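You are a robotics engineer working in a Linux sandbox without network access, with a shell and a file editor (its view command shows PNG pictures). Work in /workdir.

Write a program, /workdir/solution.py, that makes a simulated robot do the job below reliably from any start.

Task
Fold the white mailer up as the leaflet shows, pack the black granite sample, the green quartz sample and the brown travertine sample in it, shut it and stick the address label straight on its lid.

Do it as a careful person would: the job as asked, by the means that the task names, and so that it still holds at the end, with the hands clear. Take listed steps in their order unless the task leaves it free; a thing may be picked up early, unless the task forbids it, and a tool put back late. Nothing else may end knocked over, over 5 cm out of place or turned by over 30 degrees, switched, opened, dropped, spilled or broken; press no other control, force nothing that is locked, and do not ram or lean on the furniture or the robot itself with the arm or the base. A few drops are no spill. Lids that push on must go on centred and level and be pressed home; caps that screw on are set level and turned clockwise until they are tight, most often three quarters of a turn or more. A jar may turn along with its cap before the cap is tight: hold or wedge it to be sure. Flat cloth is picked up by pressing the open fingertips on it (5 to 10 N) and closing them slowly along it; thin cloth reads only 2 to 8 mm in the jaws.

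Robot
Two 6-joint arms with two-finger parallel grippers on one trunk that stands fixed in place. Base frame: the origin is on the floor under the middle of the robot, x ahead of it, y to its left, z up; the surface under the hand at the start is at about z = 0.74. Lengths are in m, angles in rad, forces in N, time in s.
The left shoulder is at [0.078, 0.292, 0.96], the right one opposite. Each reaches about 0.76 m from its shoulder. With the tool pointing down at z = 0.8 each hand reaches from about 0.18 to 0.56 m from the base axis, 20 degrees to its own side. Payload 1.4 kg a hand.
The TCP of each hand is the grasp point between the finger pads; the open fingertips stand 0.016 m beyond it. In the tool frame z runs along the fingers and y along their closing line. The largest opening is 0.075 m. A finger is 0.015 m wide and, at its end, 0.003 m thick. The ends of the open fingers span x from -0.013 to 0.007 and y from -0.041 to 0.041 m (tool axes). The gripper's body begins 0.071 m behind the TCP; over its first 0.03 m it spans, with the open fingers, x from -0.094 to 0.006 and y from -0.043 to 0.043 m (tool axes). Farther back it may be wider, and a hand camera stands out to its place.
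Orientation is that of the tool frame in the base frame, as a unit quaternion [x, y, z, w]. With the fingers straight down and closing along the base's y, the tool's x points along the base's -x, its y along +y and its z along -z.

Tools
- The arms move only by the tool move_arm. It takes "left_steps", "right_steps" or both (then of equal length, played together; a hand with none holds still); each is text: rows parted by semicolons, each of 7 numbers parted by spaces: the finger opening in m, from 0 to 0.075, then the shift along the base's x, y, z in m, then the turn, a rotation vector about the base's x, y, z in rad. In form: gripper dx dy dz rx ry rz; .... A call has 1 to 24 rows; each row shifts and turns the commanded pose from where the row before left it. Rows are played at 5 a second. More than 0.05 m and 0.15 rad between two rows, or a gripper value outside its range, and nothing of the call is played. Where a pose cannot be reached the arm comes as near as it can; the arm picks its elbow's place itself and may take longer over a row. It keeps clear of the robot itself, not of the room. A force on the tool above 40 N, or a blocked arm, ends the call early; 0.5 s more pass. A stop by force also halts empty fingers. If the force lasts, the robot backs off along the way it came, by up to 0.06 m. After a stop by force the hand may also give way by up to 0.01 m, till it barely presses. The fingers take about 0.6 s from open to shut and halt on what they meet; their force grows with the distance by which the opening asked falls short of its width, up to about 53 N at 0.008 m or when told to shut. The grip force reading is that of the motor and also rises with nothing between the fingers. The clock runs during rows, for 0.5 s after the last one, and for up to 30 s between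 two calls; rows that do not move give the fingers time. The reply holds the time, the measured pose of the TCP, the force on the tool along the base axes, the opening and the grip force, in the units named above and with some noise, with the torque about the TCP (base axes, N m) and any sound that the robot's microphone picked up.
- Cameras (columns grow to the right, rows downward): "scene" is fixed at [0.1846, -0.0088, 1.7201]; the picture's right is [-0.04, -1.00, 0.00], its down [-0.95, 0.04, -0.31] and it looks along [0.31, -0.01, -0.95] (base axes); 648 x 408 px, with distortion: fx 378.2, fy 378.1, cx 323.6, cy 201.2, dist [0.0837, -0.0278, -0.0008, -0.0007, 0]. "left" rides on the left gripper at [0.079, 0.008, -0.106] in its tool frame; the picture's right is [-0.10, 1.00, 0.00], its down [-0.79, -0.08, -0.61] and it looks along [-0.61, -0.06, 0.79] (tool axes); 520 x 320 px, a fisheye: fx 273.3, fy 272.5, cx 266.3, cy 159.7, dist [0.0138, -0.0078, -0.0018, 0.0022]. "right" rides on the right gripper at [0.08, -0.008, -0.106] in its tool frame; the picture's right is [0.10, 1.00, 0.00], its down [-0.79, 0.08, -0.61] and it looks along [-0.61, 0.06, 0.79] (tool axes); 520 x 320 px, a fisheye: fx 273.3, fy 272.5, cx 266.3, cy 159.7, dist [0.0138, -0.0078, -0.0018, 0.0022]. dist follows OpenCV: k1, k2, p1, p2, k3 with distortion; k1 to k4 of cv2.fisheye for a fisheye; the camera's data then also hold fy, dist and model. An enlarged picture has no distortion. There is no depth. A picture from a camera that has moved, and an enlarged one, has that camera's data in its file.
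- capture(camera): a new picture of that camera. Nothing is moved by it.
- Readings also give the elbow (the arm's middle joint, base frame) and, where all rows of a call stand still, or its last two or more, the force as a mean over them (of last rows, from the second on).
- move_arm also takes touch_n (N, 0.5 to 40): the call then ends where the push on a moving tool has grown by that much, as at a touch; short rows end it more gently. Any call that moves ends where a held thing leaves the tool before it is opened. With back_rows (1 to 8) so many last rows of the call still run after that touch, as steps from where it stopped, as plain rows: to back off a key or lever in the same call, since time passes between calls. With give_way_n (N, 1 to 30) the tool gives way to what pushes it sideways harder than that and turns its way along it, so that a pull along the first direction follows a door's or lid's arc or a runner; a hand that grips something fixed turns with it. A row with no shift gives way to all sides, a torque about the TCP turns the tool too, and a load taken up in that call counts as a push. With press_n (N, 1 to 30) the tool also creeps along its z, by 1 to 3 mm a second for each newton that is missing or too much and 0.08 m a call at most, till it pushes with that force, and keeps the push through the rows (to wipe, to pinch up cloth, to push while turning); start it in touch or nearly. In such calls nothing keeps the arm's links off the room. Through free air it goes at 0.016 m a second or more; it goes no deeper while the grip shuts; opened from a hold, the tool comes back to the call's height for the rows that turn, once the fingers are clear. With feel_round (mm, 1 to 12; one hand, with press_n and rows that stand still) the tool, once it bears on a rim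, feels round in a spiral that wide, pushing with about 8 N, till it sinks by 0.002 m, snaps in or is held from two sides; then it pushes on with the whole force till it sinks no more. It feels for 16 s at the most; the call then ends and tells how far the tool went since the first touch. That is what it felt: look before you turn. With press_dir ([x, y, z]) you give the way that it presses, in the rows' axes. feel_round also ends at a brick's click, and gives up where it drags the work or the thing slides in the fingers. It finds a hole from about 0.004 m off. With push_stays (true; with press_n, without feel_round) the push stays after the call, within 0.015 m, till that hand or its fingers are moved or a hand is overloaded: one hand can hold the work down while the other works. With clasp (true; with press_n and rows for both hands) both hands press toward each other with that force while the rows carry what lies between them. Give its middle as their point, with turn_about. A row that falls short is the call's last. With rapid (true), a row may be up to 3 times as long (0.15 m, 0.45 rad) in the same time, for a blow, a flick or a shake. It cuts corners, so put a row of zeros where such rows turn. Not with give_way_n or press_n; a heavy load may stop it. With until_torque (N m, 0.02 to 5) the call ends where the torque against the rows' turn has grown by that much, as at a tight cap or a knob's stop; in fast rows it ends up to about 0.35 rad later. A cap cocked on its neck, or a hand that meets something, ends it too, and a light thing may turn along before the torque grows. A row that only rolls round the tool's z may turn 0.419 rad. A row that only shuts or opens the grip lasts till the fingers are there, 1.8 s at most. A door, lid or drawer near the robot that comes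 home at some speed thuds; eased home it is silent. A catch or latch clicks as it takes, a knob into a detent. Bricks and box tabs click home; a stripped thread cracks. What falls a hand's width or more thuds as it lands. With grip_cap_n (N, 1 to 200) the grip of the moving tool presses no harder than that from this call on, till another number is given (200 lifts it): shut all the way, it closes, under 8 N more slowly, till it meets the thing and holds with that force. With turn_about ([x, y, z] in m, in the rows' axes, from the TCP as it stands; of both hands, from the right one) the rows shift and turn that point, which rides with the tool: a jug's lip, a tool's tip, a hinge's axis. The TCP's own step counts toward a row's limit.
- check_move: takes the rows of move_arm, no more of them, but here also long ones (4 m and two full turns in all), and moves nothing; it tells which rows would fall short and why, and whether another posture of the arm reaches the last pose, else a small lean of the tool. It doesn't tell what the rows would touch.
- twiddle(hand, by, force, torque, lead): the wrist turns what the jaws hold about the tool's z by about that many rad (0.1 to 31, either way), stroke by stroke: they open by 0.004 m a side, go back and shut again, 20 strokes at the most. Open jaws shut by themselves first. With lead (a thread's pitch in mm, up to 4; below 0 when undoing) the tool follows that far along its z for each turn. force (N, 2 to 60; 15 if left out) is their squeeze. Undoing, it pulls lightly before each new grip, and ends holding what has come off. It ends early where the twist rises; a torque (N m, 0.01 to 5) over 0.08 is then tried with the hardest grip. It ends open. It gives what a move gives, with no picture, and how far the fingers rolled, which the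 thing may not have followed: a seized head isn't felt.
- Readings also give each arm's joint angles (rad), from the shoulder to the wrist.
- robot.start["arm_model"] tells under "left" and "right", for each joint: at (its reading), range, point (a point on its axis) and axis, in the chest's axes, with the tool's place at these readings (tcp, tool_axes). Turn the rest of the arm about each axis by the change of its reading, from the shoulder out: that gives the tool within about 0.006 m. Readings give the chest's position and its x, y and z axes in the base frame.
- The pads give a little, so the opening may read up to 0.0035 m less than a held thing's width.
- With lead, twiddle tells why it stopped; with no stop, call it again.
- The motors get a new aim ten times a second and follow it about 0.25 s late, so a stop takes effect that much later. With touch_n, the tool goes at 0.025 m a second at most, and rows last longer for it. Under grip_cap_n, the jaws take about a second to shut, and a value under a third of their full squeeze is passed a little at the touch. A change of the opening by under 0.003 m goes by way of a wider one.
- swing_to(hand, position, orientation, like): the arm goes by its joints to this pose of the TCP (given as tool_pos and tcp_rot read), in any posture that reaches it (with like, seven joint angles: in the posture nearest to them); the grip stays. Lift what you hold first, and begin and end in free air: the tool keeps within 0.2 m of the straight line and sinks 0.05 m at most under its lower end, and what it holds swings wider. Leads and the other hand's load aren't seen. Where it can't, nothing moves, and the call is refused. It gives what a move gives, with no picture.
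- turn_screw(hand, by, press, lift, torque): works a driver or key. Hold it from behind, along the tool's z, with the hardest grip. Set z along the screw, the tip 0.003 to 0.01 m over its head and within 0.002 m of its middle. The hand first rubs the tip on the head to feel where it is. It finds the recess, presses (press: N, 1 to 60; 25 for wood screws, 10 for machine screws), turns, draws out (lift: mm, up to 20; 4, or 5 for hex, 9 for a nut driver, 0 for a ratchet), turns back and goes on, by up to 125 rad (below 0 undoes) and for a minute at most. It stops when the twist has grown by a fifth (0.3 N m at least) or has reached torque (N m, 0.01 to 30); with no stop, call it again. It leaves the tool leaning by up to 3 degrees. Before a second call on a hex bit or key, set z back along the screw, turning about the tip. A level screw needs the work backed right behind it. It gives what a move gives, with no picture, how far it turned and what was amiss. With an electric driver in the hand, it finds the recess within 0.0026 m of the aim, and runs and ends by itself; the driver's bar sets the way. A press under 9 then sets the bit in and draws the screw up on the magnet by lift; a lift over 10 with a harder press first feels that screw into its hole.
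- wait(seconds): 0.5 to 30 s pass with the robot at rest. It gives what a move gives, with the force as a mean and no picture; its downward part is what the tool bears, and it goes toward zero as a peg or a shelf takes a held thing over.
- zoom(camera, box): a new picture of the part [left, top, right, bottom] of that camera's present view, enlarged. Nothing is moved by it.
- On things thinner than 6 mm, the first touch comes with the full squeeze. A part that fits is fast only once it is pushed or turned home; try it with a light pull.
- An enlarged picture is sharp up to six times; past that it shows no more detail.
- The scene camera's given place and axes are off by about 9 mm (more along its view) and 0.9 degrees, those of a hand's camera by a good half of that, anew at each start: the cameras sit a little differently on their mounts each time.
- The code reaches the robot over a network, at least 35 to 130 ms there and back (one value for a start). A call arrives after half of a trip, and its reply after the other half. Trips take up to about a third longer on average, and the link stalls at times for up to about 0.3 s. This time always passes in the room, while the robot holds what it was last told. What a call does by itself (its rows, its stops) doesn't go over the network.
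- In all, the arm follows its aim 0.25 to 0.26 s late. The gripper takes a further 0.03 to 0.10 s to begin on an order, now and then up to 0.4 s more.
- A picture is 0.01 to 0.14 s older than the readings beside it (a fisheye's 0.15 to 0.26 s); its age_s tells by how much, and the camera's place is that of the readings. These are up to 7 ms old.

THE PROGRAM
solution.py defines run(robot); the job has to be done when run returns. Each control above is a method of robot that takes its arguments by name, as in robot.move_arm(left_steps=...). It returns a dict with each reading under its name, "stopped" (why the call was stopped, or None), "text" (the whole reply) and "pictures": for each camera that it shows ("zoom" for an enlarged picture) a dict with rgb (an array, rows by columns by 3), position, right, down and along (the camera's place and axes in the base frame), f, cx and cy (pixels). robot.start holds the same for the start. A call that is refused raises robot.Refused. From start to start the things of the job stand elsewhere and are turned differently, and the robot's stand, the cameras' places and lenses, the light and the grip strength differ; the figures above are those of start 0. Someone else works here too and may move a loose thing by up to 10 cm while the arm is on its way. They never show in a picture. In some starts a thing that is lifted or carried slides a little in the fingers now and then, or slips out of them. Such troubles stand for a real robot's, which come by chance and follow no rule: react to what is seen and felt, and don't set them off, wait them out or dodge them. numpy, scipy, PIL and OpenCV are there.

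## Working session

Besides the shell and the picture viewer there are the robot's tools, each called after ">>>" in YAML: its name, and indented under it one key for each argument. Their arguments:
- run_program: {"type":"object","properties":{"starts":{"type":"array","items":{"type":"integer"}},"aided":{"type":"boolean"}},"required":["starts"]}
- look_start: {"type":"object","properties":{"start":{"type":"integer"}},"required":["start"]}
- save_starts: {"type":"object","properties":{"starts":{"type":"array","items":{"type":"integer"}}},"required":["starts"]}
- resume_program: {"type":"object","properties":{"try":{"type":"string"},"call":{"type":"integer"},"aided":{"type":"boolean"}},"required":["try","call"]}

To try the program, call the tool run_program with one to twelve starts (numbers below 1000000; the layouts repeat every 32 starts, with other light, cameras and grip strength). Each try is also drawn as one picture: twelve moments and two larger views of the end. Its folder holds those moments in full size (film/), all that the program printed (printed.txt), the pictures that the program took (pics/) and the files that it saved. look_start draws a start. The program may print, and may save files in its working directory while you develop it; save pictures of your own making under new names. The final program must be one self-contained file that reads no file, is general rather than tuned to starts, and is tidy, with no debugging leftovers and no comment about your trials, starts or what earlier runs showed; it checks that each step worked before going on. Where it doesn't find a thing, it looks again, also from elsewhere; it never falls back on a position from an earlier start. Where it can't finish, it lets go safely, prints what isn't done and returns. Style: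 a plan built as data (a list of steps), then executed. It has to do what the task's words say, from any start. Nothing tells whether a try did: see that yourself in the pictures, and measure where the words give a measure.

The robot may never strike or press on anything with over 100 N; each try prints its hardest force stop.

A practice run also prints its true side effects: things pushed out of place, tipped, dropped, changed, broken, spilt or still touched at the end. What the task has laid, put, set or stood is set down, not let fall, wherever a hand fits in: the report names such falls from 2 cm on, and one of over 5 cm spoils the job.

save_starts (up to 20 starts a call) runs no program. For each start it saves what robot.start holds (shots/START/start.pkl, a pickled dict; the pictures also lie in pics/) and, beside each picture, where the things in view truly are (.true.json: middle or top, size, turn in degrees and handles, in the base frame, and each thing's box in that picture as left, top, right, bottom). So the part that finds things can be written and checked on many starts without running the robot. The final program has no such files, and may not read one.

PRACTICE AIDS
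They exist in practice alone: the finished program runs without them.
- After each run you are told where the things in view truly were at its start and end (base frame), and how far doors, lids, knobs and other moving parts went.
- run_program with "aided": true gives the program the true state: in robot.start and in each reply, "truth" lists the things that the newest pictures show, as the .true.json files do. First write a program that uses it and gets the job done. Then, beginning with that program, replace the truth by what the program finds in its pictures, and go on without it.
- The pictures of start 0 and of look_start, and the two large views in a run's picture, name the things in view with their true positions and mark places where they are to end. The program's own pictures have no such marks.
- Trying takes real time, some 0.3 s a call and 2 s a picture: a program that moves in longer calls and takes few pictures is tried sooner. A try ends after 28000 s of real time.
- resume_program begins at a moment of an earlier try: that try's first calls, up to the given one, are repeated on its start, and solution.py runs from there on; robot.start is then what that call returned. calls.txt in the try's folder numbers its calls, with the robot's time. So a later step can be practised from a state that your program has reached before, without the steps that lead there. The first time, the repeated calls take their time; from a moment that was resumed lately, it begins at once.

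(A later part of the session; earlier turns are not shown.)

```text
truly, at the start (base frame, m): white mailer middle [0.41, 0.033, 0.741], turned -120.0 degrees; black granite sample middle [0.316, 0.275, 0.748], turned 27.0 degrees; white mailer inside top [0.414, 0.031, 0.743], turned -120.0 degrees; green quartz sample middle [0.369, 0.367, 0.748], turned 173.0 degrees; brown travertine sample middle [0.517, 0.366, 0.748], turned 66.0 degrees; address label middle [0.597, -0.224, 0.8], turned -107.0 degrees; white mailer right front ear middle [0.28, -0.013, 0.741], turned to -0.0 degrees (shut 90.0, open 0.0); white mailer right wall top middle [0.33, -0.108, 0.741], turned to 0.0 degrees (shut 90.0, open 0.0); white mailer right outer wall middle [0.35, -0.072, 0.741], turned to -0.0 degrees (shut 90.0, open 0.0); white mailer right inner wall middle [0.31, -0.143, 0.741], turned to 0.0 degrees (shut 90.0, open 0.0); white mailer front wall middle [0.331, 0.078, 0.741], turned to -0.0 degrees (shut 90.0, open 0.0); white mailer left front ear middle [0.383, 0.168, 0.741], turned to -0.0 degrees (shut 90.0, open 0.0); white mailer right back ear middle [0.437, -0.102, 0.741], turned to 0.0 degrees (shut 90.0, open 0.0); white mailer left wall top middle [0.49, 0.174, 0.741], turned to 0.0 degrees (shut 90.0, open 0.0); white mailer left inner wall middle [0.51, 0.209, 0.741], turned to 0.0 degrees (shut 90.0, open 0.0); white mailer back wall middle [0.49, -0.012, 0.741], turned to -0.0 degrees (shut 90.0, open 0.0)
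truly, at the end (base frame, m): white mailer middle [0.434, 0.067, 0.741], turned -84.0 degrees; address label middle [0.434, 0.047, 0.815], turned -85.0 degrees; white mailer left wall top middle [0.426, 0.147, 0.816], turned to 91.6 degrees (shut 90.0, open 0.0); white mailer left front ear middle [0.393, 0.143, 0.78], turned to 89.4 degrees (shut 90.0, open 0.0); white mailer left outer wall middle [0.425, 0.15, 0.779], turned to 89.6 degrees (shut 90.0, open 0.0); white mailer left inner wall middle [0.426, 0.143, 0.779], turned to 87.9 degrees (shut 90.0, open 0.0); white mailer left lid wing middle [0.436, 0.14, 0.786], turned to 89.2 degrees (shut 90.0, open 0.0); white mailer left back ear middle [0.458, 0.151, 0.779], turned to 89.4 degrees (shut 90.0, open 0.0); white mailer front wall middle [0.377, 0.061, 0.778], turned to 84.8 degrees (shut 90.0, open 0.0); white mailer tuck flap middle [0.387, 0.062, 0.778], turned to 81.9 degrees (shut 90.0, open 0.0); white mailer lid middle [0.442, 0.068, 0.814], turned to 97.1 degrees (shut 90.0, open 0.0); label feeder middle [0.631, -0.234, 0.77], turned -107.0 degrees
truly, parts that move: white mailer right front ear turns from 90 (shut) to 0 (open) degrees: -0 at the start, -0 to 139.5 on the way, 89.4 at the end; white mailer right wall top turns from 90 (shut) to 0 (open) degrees: 0 at the start, -11.2 to 98.7 on the way, 86.6 at the end; white mailer right outer wall turns from 90 (shut) to 0 (open) degrees: -0 at the start, -6.8 to 91.5 on the way, 89.6 at the end; white mailer right inner wall turns from 90 (shut) to 0 (open) degrees: 0 at the start, -11.7 to 109.4 on the way, 92.9 at the end; white mailer front wall turns from 90 (shut) to 0 (open) degrees: -0 at the start, -0.1 to 132.4 on the way, 84.8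 at the end; white mailer left front ear turns from 90 (shut) to 0 (open) degrees: -0 at the start, -0 to 157 on the way, 89.4 at the end; white mailer right back ear turns from 90 (shut) to 0 (open) degrees: 0 at the start, -1.5 to 139.3 on the way, 89.4 at the end; white mailer left wall top turns from 90 (shut) to 0 (open) degrees: 0 at the start, -0.1 to 96.3 on the way, 91.6 at the end

start 170: the program ran to its end; ended at 1048 s after 679 calls; force stops 1, the hardest at 40 N; side effects: none; picture: runs/105_start170/film.png
truly, at the start (base frame, m): white mailer middle [0.348, -0.002, 0.741], turned -69.0 degrees; black granite sample middle [0.242, 0.345, 0.748], turned 36.0 degrees; white mailer inside top [0.351, -0.001, 0.743], turned -69.0 degrees; green quartz sample middle [0.37, 0.265, 0.748], turned -57.0 degrees; brown travertine sample middle [0.547, 0.289, 0.748], turned -76.0 degrees; address label middle [0.505, -0.19, 0.8], turned -118.0 degrees; white mailer right front ear middle [0.3, -0.132, 0.741], turned to -0.0 degrees (shut 90.0, open 0.0); white mailer front wall middle [0.262, -0.035, 0.741], turned to 0.0 degrees (shut 90.0, open 0.0); white mailer right outer wall middle [0.391, -0.115, 0.741], turned to -0.0 degrees (shut 90.0, open 0.0); white mailer left inner wall middle [0.276, 0.187, 0.741], turned to 0.0 degrees (shut 90.0, open 0.0); white mailer right wall top middle [0.405, -0.154, 0.741], turned to 0.0 degrees (shut 90.0, open 0.0); white mailer left wall top middle [0.29, 0.149, 0.741], turned to 0.0 degrees (shut 90.0, open 0.0); white mailer right back ear middle [0.469, -0.067, 0.741], turned to 0.0 degrees (shut 90.0, open 0.0); white mailer back wall middle [0.433, 0.03, 0.741], turned to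 -0.0 degrees (shut 90.0, open 0.0); white mailer left back ear middle [0.395, 0.127, 0.741], turned to 0.0 degrees (shut 90.0, open 0.0); white mailer right inner wall middle [0.419, -0.191, 0.741], turned to 0.0 degrees (shut 90.0, open 0.0)
truly, at the end (base frame, m): white mailer middle [0.427, 0.059, 0.741], turned -90.0 degrees; address label middle [0.423, 0.042, 0.815], turned -90.0 degrees; white mailer left wall top middle [0.427, 0.139, 0.817], turned to 82.7 degrees (shut 90.0, open 0.0); white mailer left front ear middle [0.393, 0.139, 0.78], turned to 89.4 degrees (shut 90.0, open 0.0); white mailer left outer wall middle [0.427, 0.143, 0.779], turned to 89.6 degrees (shut 90.0, open 0.0); white mailer left inner wall middle [0.427, 0.136, 0.78], turned to 96.7 degrees (shut 90.0, open 0.0); white mailer left lid wing middle [0.435, 0.131, 0.786], turned to 89.2 degrees (shut 90.0, open 0.0); white mailer left back ear middle [0.459, 0.139, 0.779], turned to 89.5 degrees (shut 90.0, open 0.0); label feeder middle [0.536, -0.206, 0.77], turned -118.0 degrees; white mailer front wall middle [0.368, 0.059, 0.778], turned to 82.9 degrees (shut 90.0, open 0.0); white mailer tuck flap middle [0.378, 0.059, 0.778], turned to 83.2 degrees (shut 90.0, open 0.0); white mailer lid middle [0.433, 0.059, 0.814], turned to 95.9 degrees (shut 90.0, open 0.0)
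truly, parts that move: white mailer right front ear turns from 90 (shut) to 0 (open) degrees: -0 at the start, -0 to 139.3 on the way, 89.4 at the end; white mailer front wall turns from 90 (shut) to 0 (open) degrees: 0 at the start, 0 to 131.4 on the way, 82.9 at the end; white mailer right outer wall turns from 90 (shut) to 0 (open) degrees: -0 at the start, -6.7 to 90.8 on the way, 89.6 at the end; white mailer left inner wall turns from 90 (shut) to 0 (open) degrees: 0 at the start, 0 to 111 on the way, 96.7 at the end; white mailer right wall top turns from 90 (shut) to 0 (open) degrees: 0 at the start, -11.2 to 89.6 on the way, 81.7 at the end; white mailer left wall top turns from 90 (shut) to 0 (open) degrees: 0 at the start, 0 to 89.4 on the way, 82.7 at the end; white mailer right back ear turns from 90 (shut) to 0 (open) degrees: 0 at the start, -1.5 to 136.8 on the way, 89.5 at the end; white mailer back wall turns from 90 (shut) to 0 (open) degrees: -0 at the start, -0.8 to 126.6 on the way, 86.6 at the end

start 171: the program ran to its end; ended at 1043 s after 652 calls; force stops 0; side effects: none; picture: runs/105_start171/film.png
truly, at the start (base frame, m): white mailer middle [0.435, -0.011, 0.741], turned -107.0 degrees; black granite sample middle [0.443, 0.299, 0.748], turned 85.0 degrees; white mailer inside top [0.439, -0.013, 0.743], turned -107.0 degrees; green quartz sample middle [0.372, 0.223, 0.748], turned -61.0 degrees; brown travertine sample middle [0.627, 0.273, 0.748], turned -52.0 degrees; address label middle [0.496, -0.266, 0.8], turned -105.0 degrees; white mailer left front ear middle [0.379, 0.115, 0.741], turned to -0.0 degrees (shut 90.0, open 0.0); white mailer left inner wall middle [0.494, 0.182, 0.741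], turned to 0.0 degrees (shut 90.0, open 0.0); white mailer left wall top middle [0.483, 0.143, 0.741], turned to 0.0 degrees (shut 90.0, open 0.0); white mailer left outer wall middle [0.47, 0.104, 0.741], turned to -0.0 degrees (shut 90.0, open 0.0); white mailer front wall middle [0.348, 0.015, 0.741], turned to 0.0 degrees (shut 90.0, open 0.0); label feeder middle [0.531, -0.276, 0.77], turned -105.0 degrees; white mailer left back ear middle [0.552, 0.061, 0.741], turned to 0.0 degrees (shut 90.0, open 0.0); white mailer right inner wall middle [0.375, -0.204, 0.741], turned to 0.0 degrees (shut 90.0, open 0.0); white mailer right wall top middle [0.387, -0.166, 0.741], turned to 0.0 degrees (shut 90.0, open 0.0); white mailer back wall middle [0.522, -0.038, 0.741], turned to -0.0 degrees (shut 90.0, open 0.0)
truly, at the end (base frame, m): white mailer middle [0.435, 0.058, 0.741], turned -80.0 degrees; address label middle [0.436, 0.038, 0.815], turned -80.0 degrees; label feeder middle [0.531, -0.276, 0.77], turned -105.0 degrees; white mailer left wall top middle [0.421, 0.137, 0.817], turned to 80.6 degrees (shut 90.0, open 0.0); white mailer left front ear middle [0.388, 0.131, 0.78], turned to 89.5 degrees (shut 90.0, open 0.0); white mailer left outer wall middle [0.42, 0.14, 0.779], turned to 89.7 degrees (shut 90.0, open 0.0); white mailer left inner wall middle [0.422, 0.134, 0.781], turned to 98.8 degrees (shut 90.0, open 0.0); white mailer left lid wing middle [0.433, 0.131, 0.786], turned to 89.2 degrees (shut 90.0, open 0.0); white mailer left back ear middle [0.454, 0.143, 0.78], turned to 89.5 degrees (shut 90.0, open 0.0); white mailer lid middle [0.444, 0.06, 0.814], turned to 97.6 degrees (shut 90.0, open 0.0); white mailer front wall middle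 [0.379, 0.048, 0.778], turned to 85.0 degrees (shut 90.0, open 0.0); white mailer tuck flap middle [0.389, 0.05, 0.778], turned to 81.4 degrees (shut 90.0, open 0.0)
truly, parts that move: white mailer left front ear turns from 90 (shut) to 0 (open) degrees: -0 at the start, -0 to 158 on the way, 89.5 at the end; white mailer left inner wall turns from 90 (shut) to 0 (open) degrees: 0 at the start, -11.8 to 111.2 on the way, 98.8 at the end; white mailer left wall top turns from 90 (shut) to 0 (open) degrees: 0 at the start, -11.4 to 96.9 on the way, 80.6 at the end; white mailer left outer wall turns from 90 (shut) to 0 (open) degrees: -0 at the start, -6.8 to 90.3 on the way, 89.7 at the end; white mailer front wall turns from 90 (shut) to 0 (open) degrees: 0 at the start, 0 to 133.5 on the way, 85 at the end; white mailer left back ear turns from 90 (shut) to 0 (open) degrees: 0 at the start, -1.6 to 150.8 on the way, 89.5 at the end; white mailer right inner wall turns from 90 (shut) to 0 (open) degrees: 0 at the start, 0 to 110.2 on the way, 90.1 at the end; white mailer right wall top turns from 90 (shut) to 0 (open) degrees: 0 at the start, 0 to 98.1 on the way, 89.3 at the end

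start 172: the program ran to its end; ended at 994 s after 611 calls; force stops 0; side effects: none; picture: runs/105_start172/film.png
truly, at the start (base frame, m): white mailer middle [0.388, -0.075, 0.741], turned -77.0 degrees; black granite sample middle [0.343, 0.238, 0.748], turned 100.0 degrees; white mailer inside top [0.392, -0.074, 0.743], turned -77.0 degrees; green quartz sample middle [0.49, 0.259, 0.748], turned -29.0 degrees; brown travertine sample middle [0.6, 0.2, 0.748], turned 55.0 degrees; address label middle [0.62, -0.329, 0.8], turned -96.0 degrees; white mailer front wall middle [0.299, -0.096, 0.741], turned to -0.0 degrees (shut 90.0, open 0.0); white mailer right front ear middle [0.323, -0.197, 0.741], turned to -0.0 degrees (shut 90.0, open 0.0); white mailer left front ear middle [0.277, 0.006, 0.741], turned to -0.0 degrees (shut 90.0, open 0.0); white mailer right outer wall middle [0.415, -0.193, 0.741], turned to -0.0 degrees (shut 90.0, open 0.0); white mailer left outer wall middle [0.361, 0.043, 0.741], turned to -0.0 degrees (shut 90.0, open 0.0); white mailer right wall top middle [0.424, -0.233, 0.741], turned to 0.0 degrees (shut 90.0, open 0.0); white mailer back wall middle [0.477, -0.055, 0.741], turned to -0.0 degrees (shut 90.0, open 0.0); white mailer right back ear middle [0.499, -0.156, 0.741], turned to 0.0 degrees (shut 90.0, open 0.0); white mailer left wall top middle [0.351, 0.083, 0.741], turned to 0.0 degrees (shut 90.0, open 0.0); white mailer right inner wall middle [0.433, -0.272, 0.741], turned to 0.0 degrees (shut 90.0, open 0.0)
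truly, at the end (base frame, m): white mailer middle [0.431, -0.063, 0.741], turned -91.0 degrees; address label middle [0.429, -0.085, 0.816], turned -92.0 degrees; white mailer right wall top middle [0.429, -0.143, 0.817], turned to 88.8 degrees (shut 90.0, open 0.0); white mailer right front ear middle [0.395, -0.142, 0.78], turned to 89.4 degrees (shut 90.0, open 0.0); white mailer right outer wall middle [0.429, -0.147, 0.779], turned to 89.6 degrees (shut 90.0, open 0.0); white mailer right inner wall middle [0.429, -0.139, 0.78], turned to 90.6 degrees (shut 90.0, open 0.0); white mailer right lid wing middle [0.437, -0.136, 0.786], turned to 89.2 degrees (shut 90.0, open 0.0); white mailer right back ear middle [0.461, -0.144, 0.779], turned to 89.5 degrees (shut 90.0, open 0.0); white mailer front wall middle [0.373, -0.062, 0.778], turned to 83.7 degrees (shut 90.0, open 0.0); white mailer tuck flap middle [0.382, -0.062, 0.778], turned to 83.3 degrees (shut 90.0, open 0.0); label feeder middle [0.656, -0.332, 0.77], turned -96.0 degrees; white mailer lid middle [0.437, -0.063, 0.814], turned to 95.8 degrees (shut 90.0, open 0.0)
truly, parts that move: white mailer front wall turns from 90 (shut) to 0 (open) degrees: -0 at the start, -1.5 to 129.2 on the way, 83.7 at the end; white mailer right front ear turns from 90 (shut) to 0 (open) degrees: -0 at the start, -0 to 136.8 on the way, 89.4 at the end; white mailer left front ear turns from 90 (shut) to 0 (open) degrees: -0 at the start, -0.4 to 153.8 on the way, 89.4 at the end; white mailer right outer wall turns from 90 (shut) to 0 (open) degrees: -0 at the start, -0 to 90.8 on the way, 89.6 at the end; white mailer left outer wall turns from 90 (shut) to 0 (open) degrees: -0 at the start, -11.9 to 90.4 on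 the way, 89.6 at the end; white mailer right wall top turns from 90 (shut) to 0 (open) degrees: 0 at the start, 0 to 98.1 on the way, 88.8 at the end; white mailer back wall turns from 90 (shut) to 0 (open) degrees: -0 at the start, -0.8 to 128 on the way, 86.7 at the end; white mailer right back ear turns from 90 (shut) to 0 (open) degrees: 0 at the start, 0 to 138.6 on the way, 89.5 at the end

start 173: the program ran to its end; ended at 1151 s after 693 calls; force stops 1, the hardest at 40 N; side effects: none; picture: runs/105_start173/film.png
truly, at the start (base frame, m): white mailer middle [0.384, 0.168, 0.741], turned -117.0 degrees; black granite sample middle [0.264, 0.34, 0.748], turned 53.0 degrees; white mailer inside top [0.388, 0.166, 0.743], turned -117.0 degrees; green quartz sample middle [0.357, 0.4, 0.748], turned -67.0 degrees; brown travertine sample middle [0.597, 0.297, 0.748], turned -46.0 degrees; address label middle [0.504, -0.147, 0.8], turned -120.0 degrees; white mailer right inner wall middle [0.291, -0.012, 0.741], turned to 0.0 degrees (shut 90.0, open 0.0); white mailer right wall top middle [0.31, 0.024, 0.741], turned to 0.0 degrees (shut 90.0, open 0.0); white mailer right outer wall middle [0.329, 0.06, 0.741], turned to -0.0 degrees (shut 90.0, open 0.0); white mailer right front ear middle [0.256, 0.117, 0.741], turned to -0.0 degrees (shut 90.0, open 0.0); white mailer left front ear middle [0.352, 0.301, 0.741], turned to -0.0 degrees (shut 90.0, open 0.0); white mailer right back ear middle [0.416, 0.034, 0.741], turned to 0.0 degrees (shut 90.0, open 0.0); white mailer front wall middle [0.303, 0.21, 0.741], turned to -0.0 degrees (shut 90.0, open 0.0); white mailer left wall top middle [0.458, 0.311, 0.741],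 turned to 0.0 degrees (shut 90.0, open 0.0); white mailer left outer wall middle [0.44, 0.275, 0.741], turned to -0.0 degrees (shut 90.0, open 0.0); white mailer left inner wall middle [0.477, 0.347, 0.741], turned to 0.0 degrees (shut 90.0, open 0.0)
truly, at the end (base frame, m): white mailer middle [0.439, 0.062, 0.741], turned -82.0 degrees; address label middle [0.444, 0.047, 0.815], turned -82.0 degrees; white mailer left wall top middle [0.427, 0.142, 0.817], turned to 85.9 degrees (shut 90.0, open 0.0); white mailer left front ear middle [0.393, 0.136, 0.78], turned to 89.4 degrees (shut 90.0, open 0.0); white mailer left outer wall middle [0.427, 0.145, 0.779], turned to 89.6 degrees (shut 90.0, open 0.0); white mailer left inner wall middle [0.428, 0.138, 0.78], turned to 93.6 degrees (shut 90.0, open 0.0); white mailer left lid wing middle [0.441, 0.136, 0.786], turned to 89.2 degrees (shut 90.0, open 0.0); white mailer left back ear middle [0.462, 0.147, 0.78], turned to 89.5 degrees (shut 90.0, open 0.0); label feeder middle [0.534, -0.166, 0.77], turned -120.0 degrees; white mailer front wall middle [0.381, 0.054, 0.778], turned to 83.1 degrees (shut 90.0, open 0.0); white mailer lid middle [0.45, 0.064, 0.814], turned to 99.8 degrees (shut 90.0, open 0.0); white mailer tuck flap middle [0.393, 0.055, 0.778], turned to 78.9 degrees (shut 90.0, open 0.0)
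truly, parts that move: white mailer right inner wall turns from 90 (shut) to 0 (open) degrees: 0 at the start, -11.5 to 110.7 on the way, 97.8 at the end; white mailer right wall top turns from 90 (shut) to 0 (open) degrees: 0 at the start, -11.1 to 90.5 on the way, 81.6 at the end; white mailer right outer wall turns from 90 (shut) to 0 (open) degrees: -0 at the start, -6.6 to 92.1 on the way, 89.6 at the end; white mailer right front ear turns from 90 (shut) to 0 (open) degrees: -0 at the start, -0 to 138.7 on the way, 89.4 at the end; white mailer left front ear turns from 90 (shut) to 0 (open) degrees: -0 at the start, -0 to 156.5 on the way, 89.4 at the end; white mailer right back ear turns from 90 (shut) to 0 (open) degrees: 0 at the start, -1.6 to 134.9 on the way, 89.4 at the end; white mailer front wall turns from 90 (shut) to 0 (open) degrees: -0 at the start, -0 to 131.2 on the way, 83.1 at the end; white mailer left wall top turns from 90 (shut) to 0 (open) degrees: 0 at the start, 0 to 89.1 on the way, 85.9 at the end

start 174: the program ran to its end; ended at 786 s after 468 calls; force stops 0; side effects: none; picture: runs/105_start174/film.png
truly, at the start (base frame, m): white mailer middle [0.465, -0.046, 0.741], turned -112.0 degrees; black granite sample middle [0.375, 0.166, 0.748], turned 99.0 degrees; white mailer inside top [0.469, -0.047, 0.743], turned -112.0 degrees; green quartz sample middle [0.505, 0.262, 0.748], turned -99.0 degrees; brown travertine sample middle [0.616, 0.197, 0.748], turned -110.0 degrees; address label middle [0.617, -0.303, 0.8], turned -103.0 degrees; white mailer right wall top middle [0.403, -0.196, 0.741], turned to 0.0 degrees (shut 90.0, open 0.0); white mailer right outer wall middle [0.419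, -0.158, 0.741], turned to -0.0 degrees (shut 90.0, open 0.0); white mailer right front ear middle [0.342, -0.108, 0.741], turned to -0.0 degrees (shut 90.0, open 0.0); white mailer right inner wall middle [0.388, -0.233, 0.741], turned to 0.0 degrees (shut 90.0, open 0.0); white mailer right back ear middle [0.509, -0.176, 0.741], turned to 0.0 degrees (shut 90.0, open 0.0); white mailer front wall middle [0.381, -0.011, 0.741], turned to -0.0 degrees (shut 90.0, open 0.0); white mailer back wall middle [0.55, -0.081, 0.741], turned to -0.0 degrees (shut 90.0, open 0.0); white mailer right lid wing middle [0.594, -0.207, 0.741], turned to 0.0 degrees (shut 90.0, open 0.0); white mailer left front ear middle [0.421, 0.085, 0.741], turned to -0.0 degrees (shut 90.0, open 0.0); white mailer lid middle [0.633, -0.115, 0.741], turned to -0.0 degrees (shut 90.0, open 0.0)
truly, at the end (base frame, m): white mailer middle [0.415, -0.04, 0.741], turned -82.0 degrees; black granite sample middle [0.659, 0.261, 0.748], turned 86.0 degrees; white mailer inside top [0.419, -0.039, 0.743], turned -82.0 degrees; green quartz sample middle [0.505, 0.262, 0.748], turned -99.0 degrees; brown travertine sample middle [0.616, 0.197, 0.748], turned -110.0 degrees; address label middle [0.617, -0.303, 0.8], turned -103.0 degrees; white mailer right front ear middle [0.393, -0.124, 0.78], turned to 89.4 degrees (shut 90.0, open 0.0); white mailer right wall top middle [0.426, -0.119, 0.816], turned to 91.6 degrees (shut 90.0, open 0.0); white mailer right lid wing middle [0.492, -0.13, 0.868], turned to -0.7 degrees (shut 90.0, open 0.0); white mailer right outer wall middle [0.426, -0.122, 0.779], turned to 89.6 degrees (shut 90.0, open 0.0); white mailer right inner wall middle [0.425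, -0.115, 0.779], turned to 87.9 degrees (shut 90.0, open 0.0); white mailer right back ear middle [0.458, -0.114, 0.779], turned to 89.4 degrees (shut 90.0, open 0.0); white mailer left lid wing middle [0.463, 0.068, 0.868], turned to 0.8 degrees (shut 90.0, open 0.0); label feeder middle [0.651, -0.311, 0.77], turned -103.0 degrees; white mailer front wall middle [0.358, -0.048, 0.778], turned to 84.7 degrees (shut 90.0, open 0.0); white mailer left wall top middle [0.403, 0.04, 0.816], turned to 92.7 degrees (shut 90.0, open 0.0)
truly, parts that move: white mailer right wall top turns from 90 (shut) to 0 (open) degrees: 0 at the start, -11.2 to 98.3 on the way, 91.6 at the end; white mailer right outer wall turns from 90 (shut) to 0 (open) degrees: -0 at the start, -6.7 to 91.9 on the way, 89.6 at the end; white mailer right front ear turns from 90 (shut) to 0 (open) degrees: -0 at the start, -0 to 140 on the way, 89.4 at the end; white mailer right inner wall turns from 90 (shut) to 0 (open) degrees: 0 at the start, -11.7 to 110.1 on the way, 87.9 at the end; white mailer right back ear turns from 90 (shut) to 0 (open) degrees: 0 at the start, -1.5 to 136 on the way, 89.4 at the end; white mailer front wall turns from 90 (shut) to 0 (open) degrees: -0 at the start, -0 to 132.4 on the way, 84.7 at the end; white mailer back wall turns from 90 (shut) to 0 (open) degrees: -0 at the start, -0.8 to 127.7 on the way, 85.8 at the end; white mailer right lid wing turns from 90 (shut) to 0 (open) degrees: 0 at the start, -1.1 to 0.1 on the way, -0.7 at the end
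```

```bash
cd /workdir; grep -H TROUBLE runs/105_start*/log.txt | cut -c10-230; tail -qn 3 runs/105_start{162,174}/printed.txt | cut -c1-300; p(){ echo "---- $1"; cut -c1-170 runs/105_start$1/log.txt | awk -F'[][ ]' -v a=$2 -v b=$3 '{ if ($2+0>=a && $2+0<=b || $0 ~ /table /) print }'; }; p 162 585 625;  p 174 395 470
```

```text
start160/log.txt:[325 580s] TROUBLE stopped in row 15 (left hand): the held thing left the tool; the commanded pose is now the measured one pack_stone:1885 approach:1403 travel:1385 travel:492 go:475 move:2662 move:450
start162/log.txt:[342 590s] TROUBLE stopped in row 20 (left hand): the held thing left the tool; the commanded pose is now the measured one pack_stone:1885 approach:1403 travel:1385 travel:492 go:475 move:2662 move:450
start162/log.txt:[359 611s] TROUBLE stopped in row 3 (left hand): the held thing left the tool; the commanded pose is now the measured one pack_stone:1884 pick_stone:1755 go:475 move:2662 move:450
start162/log.txt:[428 734s] TROUBLE stopped in row 4 (left hand): the held thing left the tool; the commanded pose is now the measured one pack_stone:1884 pick_stone:1755 go:475 move:2662 move:450
start162/log.txt:[578 943s] TROUBLE the label is not in sight take_label:2472 require:1353
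start162/log.txt:[590 943s] TROUBLE the label is not in sight take_label:2472 require:1353
start162/log.txt:[604 943s] TROUBLE the label is not in sight take_label:2472 require:1353
start162/log.txt:[616 943s] TROUBLE the label is not in sight take_label:2472 require:1353
start168/log.txt:[472 775s] TROUBLE stopped in row 1 (left hand): the held thing left the tool; the commanded pose is now the measured one pack_stone:1885 approach:1403 travel:1385 travel:492 go:475 move:2662 move:450
start170/log.txt:[389 658s] TROUBLE stopped in row 10 (left hand): the held thing left the tool; the commanded pose is now the measured one pack_stone:1885 approach:1403 travel:1385 travel:492 go:475 move:2662 move:450
start170/log.txt:[407 680s] TROUBLE stopped in row 12 (left hand): the held thing left the tool; the commanded pose is now the measured one pack_stone:1885 approach:1403 travel:1385 travel:492 go:475 move:2662 move:450
start173/log.txt:[389 696s] TROUBLE the left hand has missed the black granite sample pack_stone:1884 pick_stone:1753 grip:529
start173/log.txt:[639 1073s] TROUBLE a pose is out of reach lay_label:2504 go:475 move:2662 move:450
start174/log.txt:[307 544s] TROUBLE stopped in row 3 (left hand): the arm was blocked (arm near the other arm); the commanded pose is now the meas lock_side:2284 release:1421 jaws:495 go:475 move:2662 move:450
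start174/log.txt:[360 622s] TROUBLE the left side has not clicked home lock_side:2287
start174/log.txt:[413 699s] TROUBLE the left side has not clicked home lock_side:2287
start174/log.txt:[462 775s] TROUBLE the left side has not clicked home lock_side:2287
---- 162
[56 73s] table (166 -300) (877 426) leaflet 644 carrier left stuck [] slide 2 start(340 30 -96) twist(-20 -40 0) topple(310 -30 0) sides(375 -150 -95)
[585 943s] label 0.53 1.00 (936 -10 180) 
[586 943s] label 0.75 1.00 (910 385 7) 
[587 943s] label 0.50 1.00 (861 372 16) 
[588 943s] label 0.64 1.00 (198 175 -179) 
[589 943s] label 0.60 1.00 (199 125 -179) 
[590 943s] label 0.86 1.00 (789 -234 90) 
[590 943s] TROUBLE the label is not in sight take_label:2472 require:1353
[590 943s]     L (278 442 918) d (0 -0 0 -0 0 0) F (1 -0 -0) g0.0
[590 943s]     R (282 -441 919) d (0 0 -0 -0 -0 0) F (3 -1 1) g0.0
[594 943s] look  0.50  (430 60 -79) front=82 back=84 lid=94 flap=88 LO=89 LT=88 LI=91 LBE=90 LFE=90 LW=89 RO=90 RT=89 RI=91 RBE=90 RFE=90 RW=86
[594 943s] == 110 take_label cpu85 wall2658
[597 943s] look  0.51  (430 60 -79) front=82 back=85 lid=93 flap=89 LO=89 LT=88 LI=91 LBE=90 LFE=90 LW=89 RO=90 RT=89 RI=91 RBE=90 RFE=90 RW=86
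[599 943s] label 0.53 1.00 (936 -10 180) 
[600 943s] label 0.75 1.00 (910 384 7) 
[601 943s] label 0.64 1.00 (198 175 -179) 
[602 943s] label 0.59 1.00 (199 125 -179) 
[603 943s] label 0.50 1.00 (861 372 16) 
[604 943s] label 0.86 1.00 (789 -234 90) 
[604 943s] TROUBLE the label is not in sight take_label:2472 require:1353
[604 943s]     L (278 442 918) d (-0 0 0 -0 -0 -0) F (1 -0 -0) g0.0
[604 943s]     R (282 -441 919) d (-0 -0 -0 -0 -0 -0) F (3 -1 1) g0.0
[606 943s] look  0.65  (430 60 -79) front=82 back=84 lid=95 flap=88 LO=89 LT=88 LI=91 LBE=90 LFE=90 LW=89 RO=90 RT=89 RI=91 RBE=90 RFE=90 RW=86
[606 943s] == 110 take_label cpu90 wall2680
[609 943s] look  0.51  (430 60 -79) front=82 back=85 lid=94 flap=87 LO=89 LT=88 LI=91 LBE=90 LFE=90 LW=89 RO=90 RT=89 RI=91 RBE=90 RFE=90 RW=86
[611 943s] label 0.53 1.00 (936 -10 180) 
[612 943s] label 0.76 1.00 (910 385 7) 
[613 943s] label 0.64 1.00 (198 175 -179) 
[614 943s] label 0.59 1.00 (199 125 -179) 
[615 943s] label 0.50 1.00 (861 372 16) 
[616 943s] label 0.86 1.00 (789 -234 90) 
[616 943s] TROUBLE the label is not in sight take_label:2472 require:1353
[616 943s]     L (278 442 918) d (0 0 -0 -0 0 -0) F (1 -0 -0) g0.0
[616 943s]     R (282 -441 919) d (-0 0 0 0 0 -0) F (3 -1 1) g0.0
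[620 943s] look  0.51  (430 60 -79) front=82 back=85 lid=95 flap=86 LO=89 LT=88 LI=91 LBE=90 LFE=90 LW=89 RO=90 RT=89 RI=91 RBE=90 RFE=90 RW=86
---- 174
[56 74s] table (307 -402) (1015 318) leaflet 812 carrier right stuck [] slide 0 start(454 -48 -113) twist(20 40 0) topple(370 -60 -20) sides(375 -30 -90) bl>l30(647 260)
[395 672s]     L (386 31 765) d (-6 3 -0 -0 4 0) F (-2 2 -0) g8.5
[396 673s]     L (386 31 765) d (-6 3 -0 -0 4 0) F (0 1 -0) g9.2
[397 674s]     L (387 32 764) d (0 0 0 0 0 0) F (-0 0 0) g9.2
[398 676s]     L (391 32 748) d (4 0 -16 0 -1 -0) F (-4 3 13) g9.2
[399 678s]     R (407 -126 753) d (5 4 4 1 -1 0) F (-1 -0 4) g33.4
[400 679s]     R (380 -130 858) d (2 2 1 0 -1 1) F (0 0 -2) g33.6
[401 681s]     L (391 29 747) d (1 -3 -1 -1 -0 -0) F (-3 2 19) g16.3
[402 682s]     L (391 31 747) d (1 -2 -1 -0 -0 -1) F (-4 4 20) g8.5
[403 683s]     L (392 31 747) d (1 -2 -1 -0 -0 -1) F (-1 1 20) g9.2
[404 686s]     L (391 31 747) d (1 -2 -1 -0 -0 -1) F (-3 0 19) g9.2
[405 687s]     L (392 28 747) d (1 -3 0 -0 -0 -0) F (-2 1 18) g16.3
[406 688s]     L (392 30 747) d (0 -1 0 0 -0 -0) F (-1 2 19) g8.5
[407 689s]     L (392 31 747) d (1 -0 0 -0 -0 -0) F (-1 1 18) g9.2
[408 692s]     L (392 30 747) d (1 -1 0 -0 -0 0) F (-1 -1 19) g9.2
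[409 693s]     L (392 28 747) d (0 -3 0 -1 0 0) F (-2 2 18) g16.1
[410 694s]     L (392 29 747) d (0 -1 0 -0 0 -0) F (-1 2 17) g8.5
[411 695s]     L (392 29 747) d (0 -2 0 -0 0 -0) F (-2 3 18) g9.2
[412 698s]     L (392 29 747) d (0 -2 -0 -0 0 -0) F (-3 3 21) g9.2
[413 699s]     L (393 26 747) d (1 -3 1 -1 -0 0) F (-2 0 20) g16.1
[413 699s] TROUBLE the left side has not clicked home lock_side:2287
[413 699s]     L (393 26 747) d (1 -3 1 -1 -0 0) F (-2 0 20) g16.1
[413 699s]     R (380 -130 859) d (3 2 2 0 -1 1) F (1 0 0) g33.6
[415 700s]     L (393 25 747) d (0 -1 -0 -0 -0 0) F (-2 1 18) g36.1
[416 702s]     L (374 32 818) d (-7 6 -12 1 2 1) F (1 0 -1) g36.1
[417 706s]     L (280 441 921) d (0 1 1 0 -0 0) F (-0 0 -1) g36.1
[418 710s]     R (281 -440 919) d (1 -0 -1 -0 -0 -0) F (0 0 -1) g33.6
[419 710s] look  0.90  (394 -47 -84) front=88 back=83 lid=2 flap=2 LO=85 LT=45 LI=61 LBE=90 LFE=90 RO=90 RT=88 RI=92 RBE=90 RFE=90
[419 710s] == 60 spread_ears left cpu48 wall1887
[419 710s] == 61 raise_side left cpu48 wall1887
[419 710s] == 62 lock_side left cpu48 wall1887
[420 717s]     R (367 -131 832) d (-1 -1 1 -0 0 0) F (-1 -1 1) g26.5
[422 717s] look r 0.66  (395 -47 -84) front=88 back=83 lid=2 flap=2 LO=89 LT=52 LI=62 LBE=91 LFE=91 RO=89 RT=88 RI=92 RBE=90 RFE=90
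[423 718s]     R (368 -129 830) d (-1 -0 0 0 0 0) F (-0 -1 2) g26.5
[424 720s]     R (408 -125 766) d (-0 1 -0 -0 0 0) F (-1 -1 0) g26.5
[425 721s]     R (409 -125 766) d (0 1 -1 -0 0 -0) F (0 1 -0) g11.5
[426 723s]     R (409 -125 752) d (0 0 0 0 0 0) F (0 2 2) g11.5
[427 725s]     R (409 -125 749) d (-0 0 -3 0 0 0) F (-10 -4 29) g11.5
[428 726s]     R (409 -125 749) d (0 0 0 0 -0 0) F (-5 -4 25) g8.5
[429 730s]     L (345 172 866) d (-0 1 -1 0 -0 0) F (1 -1 0) g75.0
[431 730s] look l 0.64  (397 -48 -84) front=87 back=84 flap=2 LO=87 LT=55 LI=60 LBE=91 LFE=90 RO=89 RT=88 RI=92 RBE=90 RFE=90
[432 731s]     L (346 168 866) d (-1 -1 1 0 0 -0) F (-1 -0 0) g75.0
[433 732s]     L (373 128 817) d (-1 -1 1 -0 0 -0) F (-1 0 1) g75.0
[434 733s]     L (375 129 815) d (1 -0 -0 0 0 -0) F (-2 0 0) g75.0
[435 736s]     L (388 9 808) d (1 0 0 -0 -0 0) F (-2 2 -0) g75.0
[436 738s]     L (387 12 792) d (1 -1 -0 -0 -0 -0) F (-2 2 0) g75.0
[437 740s]     L (387 13 780) d (1 -2 -0 -0 0 -0) F (-2 1 0) g58.0
[438 741s]     L (387 17 776) d (1 -1 3 -2 -0 -0) F (-2 2 -0) g43.9
[439 742s]     L (385 23 769) d (0 -0 3 -2 -0 -0) F (-3 2 -0) g31.7
[440 743s]     L (385 28 768) d (1 2 3 -1 -0 -0) F (2 -2 1) g23.9
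[441 744s]     L (395 28 766) d (-1 1 1 -2 0 -0) F (2 -2 -1) g23.9
[442 745s]     L (395 34 767) d (0 2 1 -1 0 -0) F (1 -1 -1) g13.8
[443 746s]     L (395 35 766) d (-0 3 1 -1 0 -0) F (-0 -1 1) g8.7
[444 748s]     L (395 35 766) d (-0 3 1 -1 0 -0) F (0 -1 1) g8.7
[445 749s]     L (395 35 766) d (-1 3 1 -1 -0 -0) F (2 -2 1) g9.4
[446 750s]     L (395 36 765) d (0 0 0 -0 -0 0) F (-0 -1 0) g9.4
[447 752s]     L (399 37 751) d (3 1 -15 1 -1 0) F (-4 4 18) g9.2
[448 754s]     R (413 -120 753) d (5 5 3 1 -1 0) F (-0 0 4) g33.4
[449 755s]     R (387 -126 858) d (2 1 0 0 -1 0) F (1 0 -1) g33.6
[450 756s]     L (400 33 751) d (1 -4 0 -1 -0 -1) F (-4 1 19) g16.3
[451 758s]     L (400 33 751) d (1 -3 -0 -1 -0 -1) F (-3 3 18) g8.5
[452 759s]     L (401 34 751) d (2 -3 0 -1 -0 -0) F (-3 3 16) g9.2
[453 761s]     L (401 34 751) d (2 -3 -0 -1 -0 -0) F (-3 2 19) g9.2
[454 763s]     L (401 31 751) d (0 -3 0 -1 -0 0) F (-4 2 18) g16.3
[455 764s]     L (401 33 751) d (1 -1 0 -0 -0 -0) F (-2 1 21) g8.5
[456 765s]     L (401 33 751) d (1 -1 0 -0 -0 -0) F (-4 3 19) g9.2
[457 767s]     L (401 33 751) d (1 -1 0 -0 -0 -0) F (-3 3 19) g9.2
[458 768s]     L (402 29 751) d (1 -4 1 -1 -0 0) F (-2 -0 17) g15.9
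[459 770s]     L (403 31 751) d (1 -2 0 -0 -0 0) F (-2 0 18) g8.5
[460 771s]     L (403 30 751) d (1 -2 1 -0 -0 0) F (-2 1 18) g9.2
[461 773s]     L (403 30 751) d (2 -2 0 -0 -0 0) F (-4 2 20) g9.2
[462 775s]     L (403 28 751) d (0 -3 0 -1 -0 0) F (-1 0 18) g16.3
[462 775s] TROUBLE the left side has not clicked home lock_side:2287
[462 775s]     L (403 28 751) d (0 -3 0 -1 -0 0) F (-1 0 18) g16.3
[462 775s]     R (387 -126 859) d (2 1 1 0 -1 0) F (1 -1 -0) g33.6
[464 776s]     L (404 27 751) d (0 -1 0 -0 -0 0) F (-2 1 16) g36.3
[465 778s]     L (380 35 819) d (-9 7 -13 1 2 1) F (1 0 -1) g36.3
[466 782s]     L (279 440 921) d (-1 -0 1 0 0 -0) F (-1 -0 -0) g36.3
[467 786s]     R (279 -441 920) d (-1 -1 -0 -0 0 0) F (-0 0 -1) g33.6
[468 786s] look  0.89  (400 -43 -82) front=88 back=83 lid=2 flap=3 LO=85 LT=47 LI=64 LBE=90 LFE=90 RO=89 RT=88 RI=92 RBE=90 RFE=90
```

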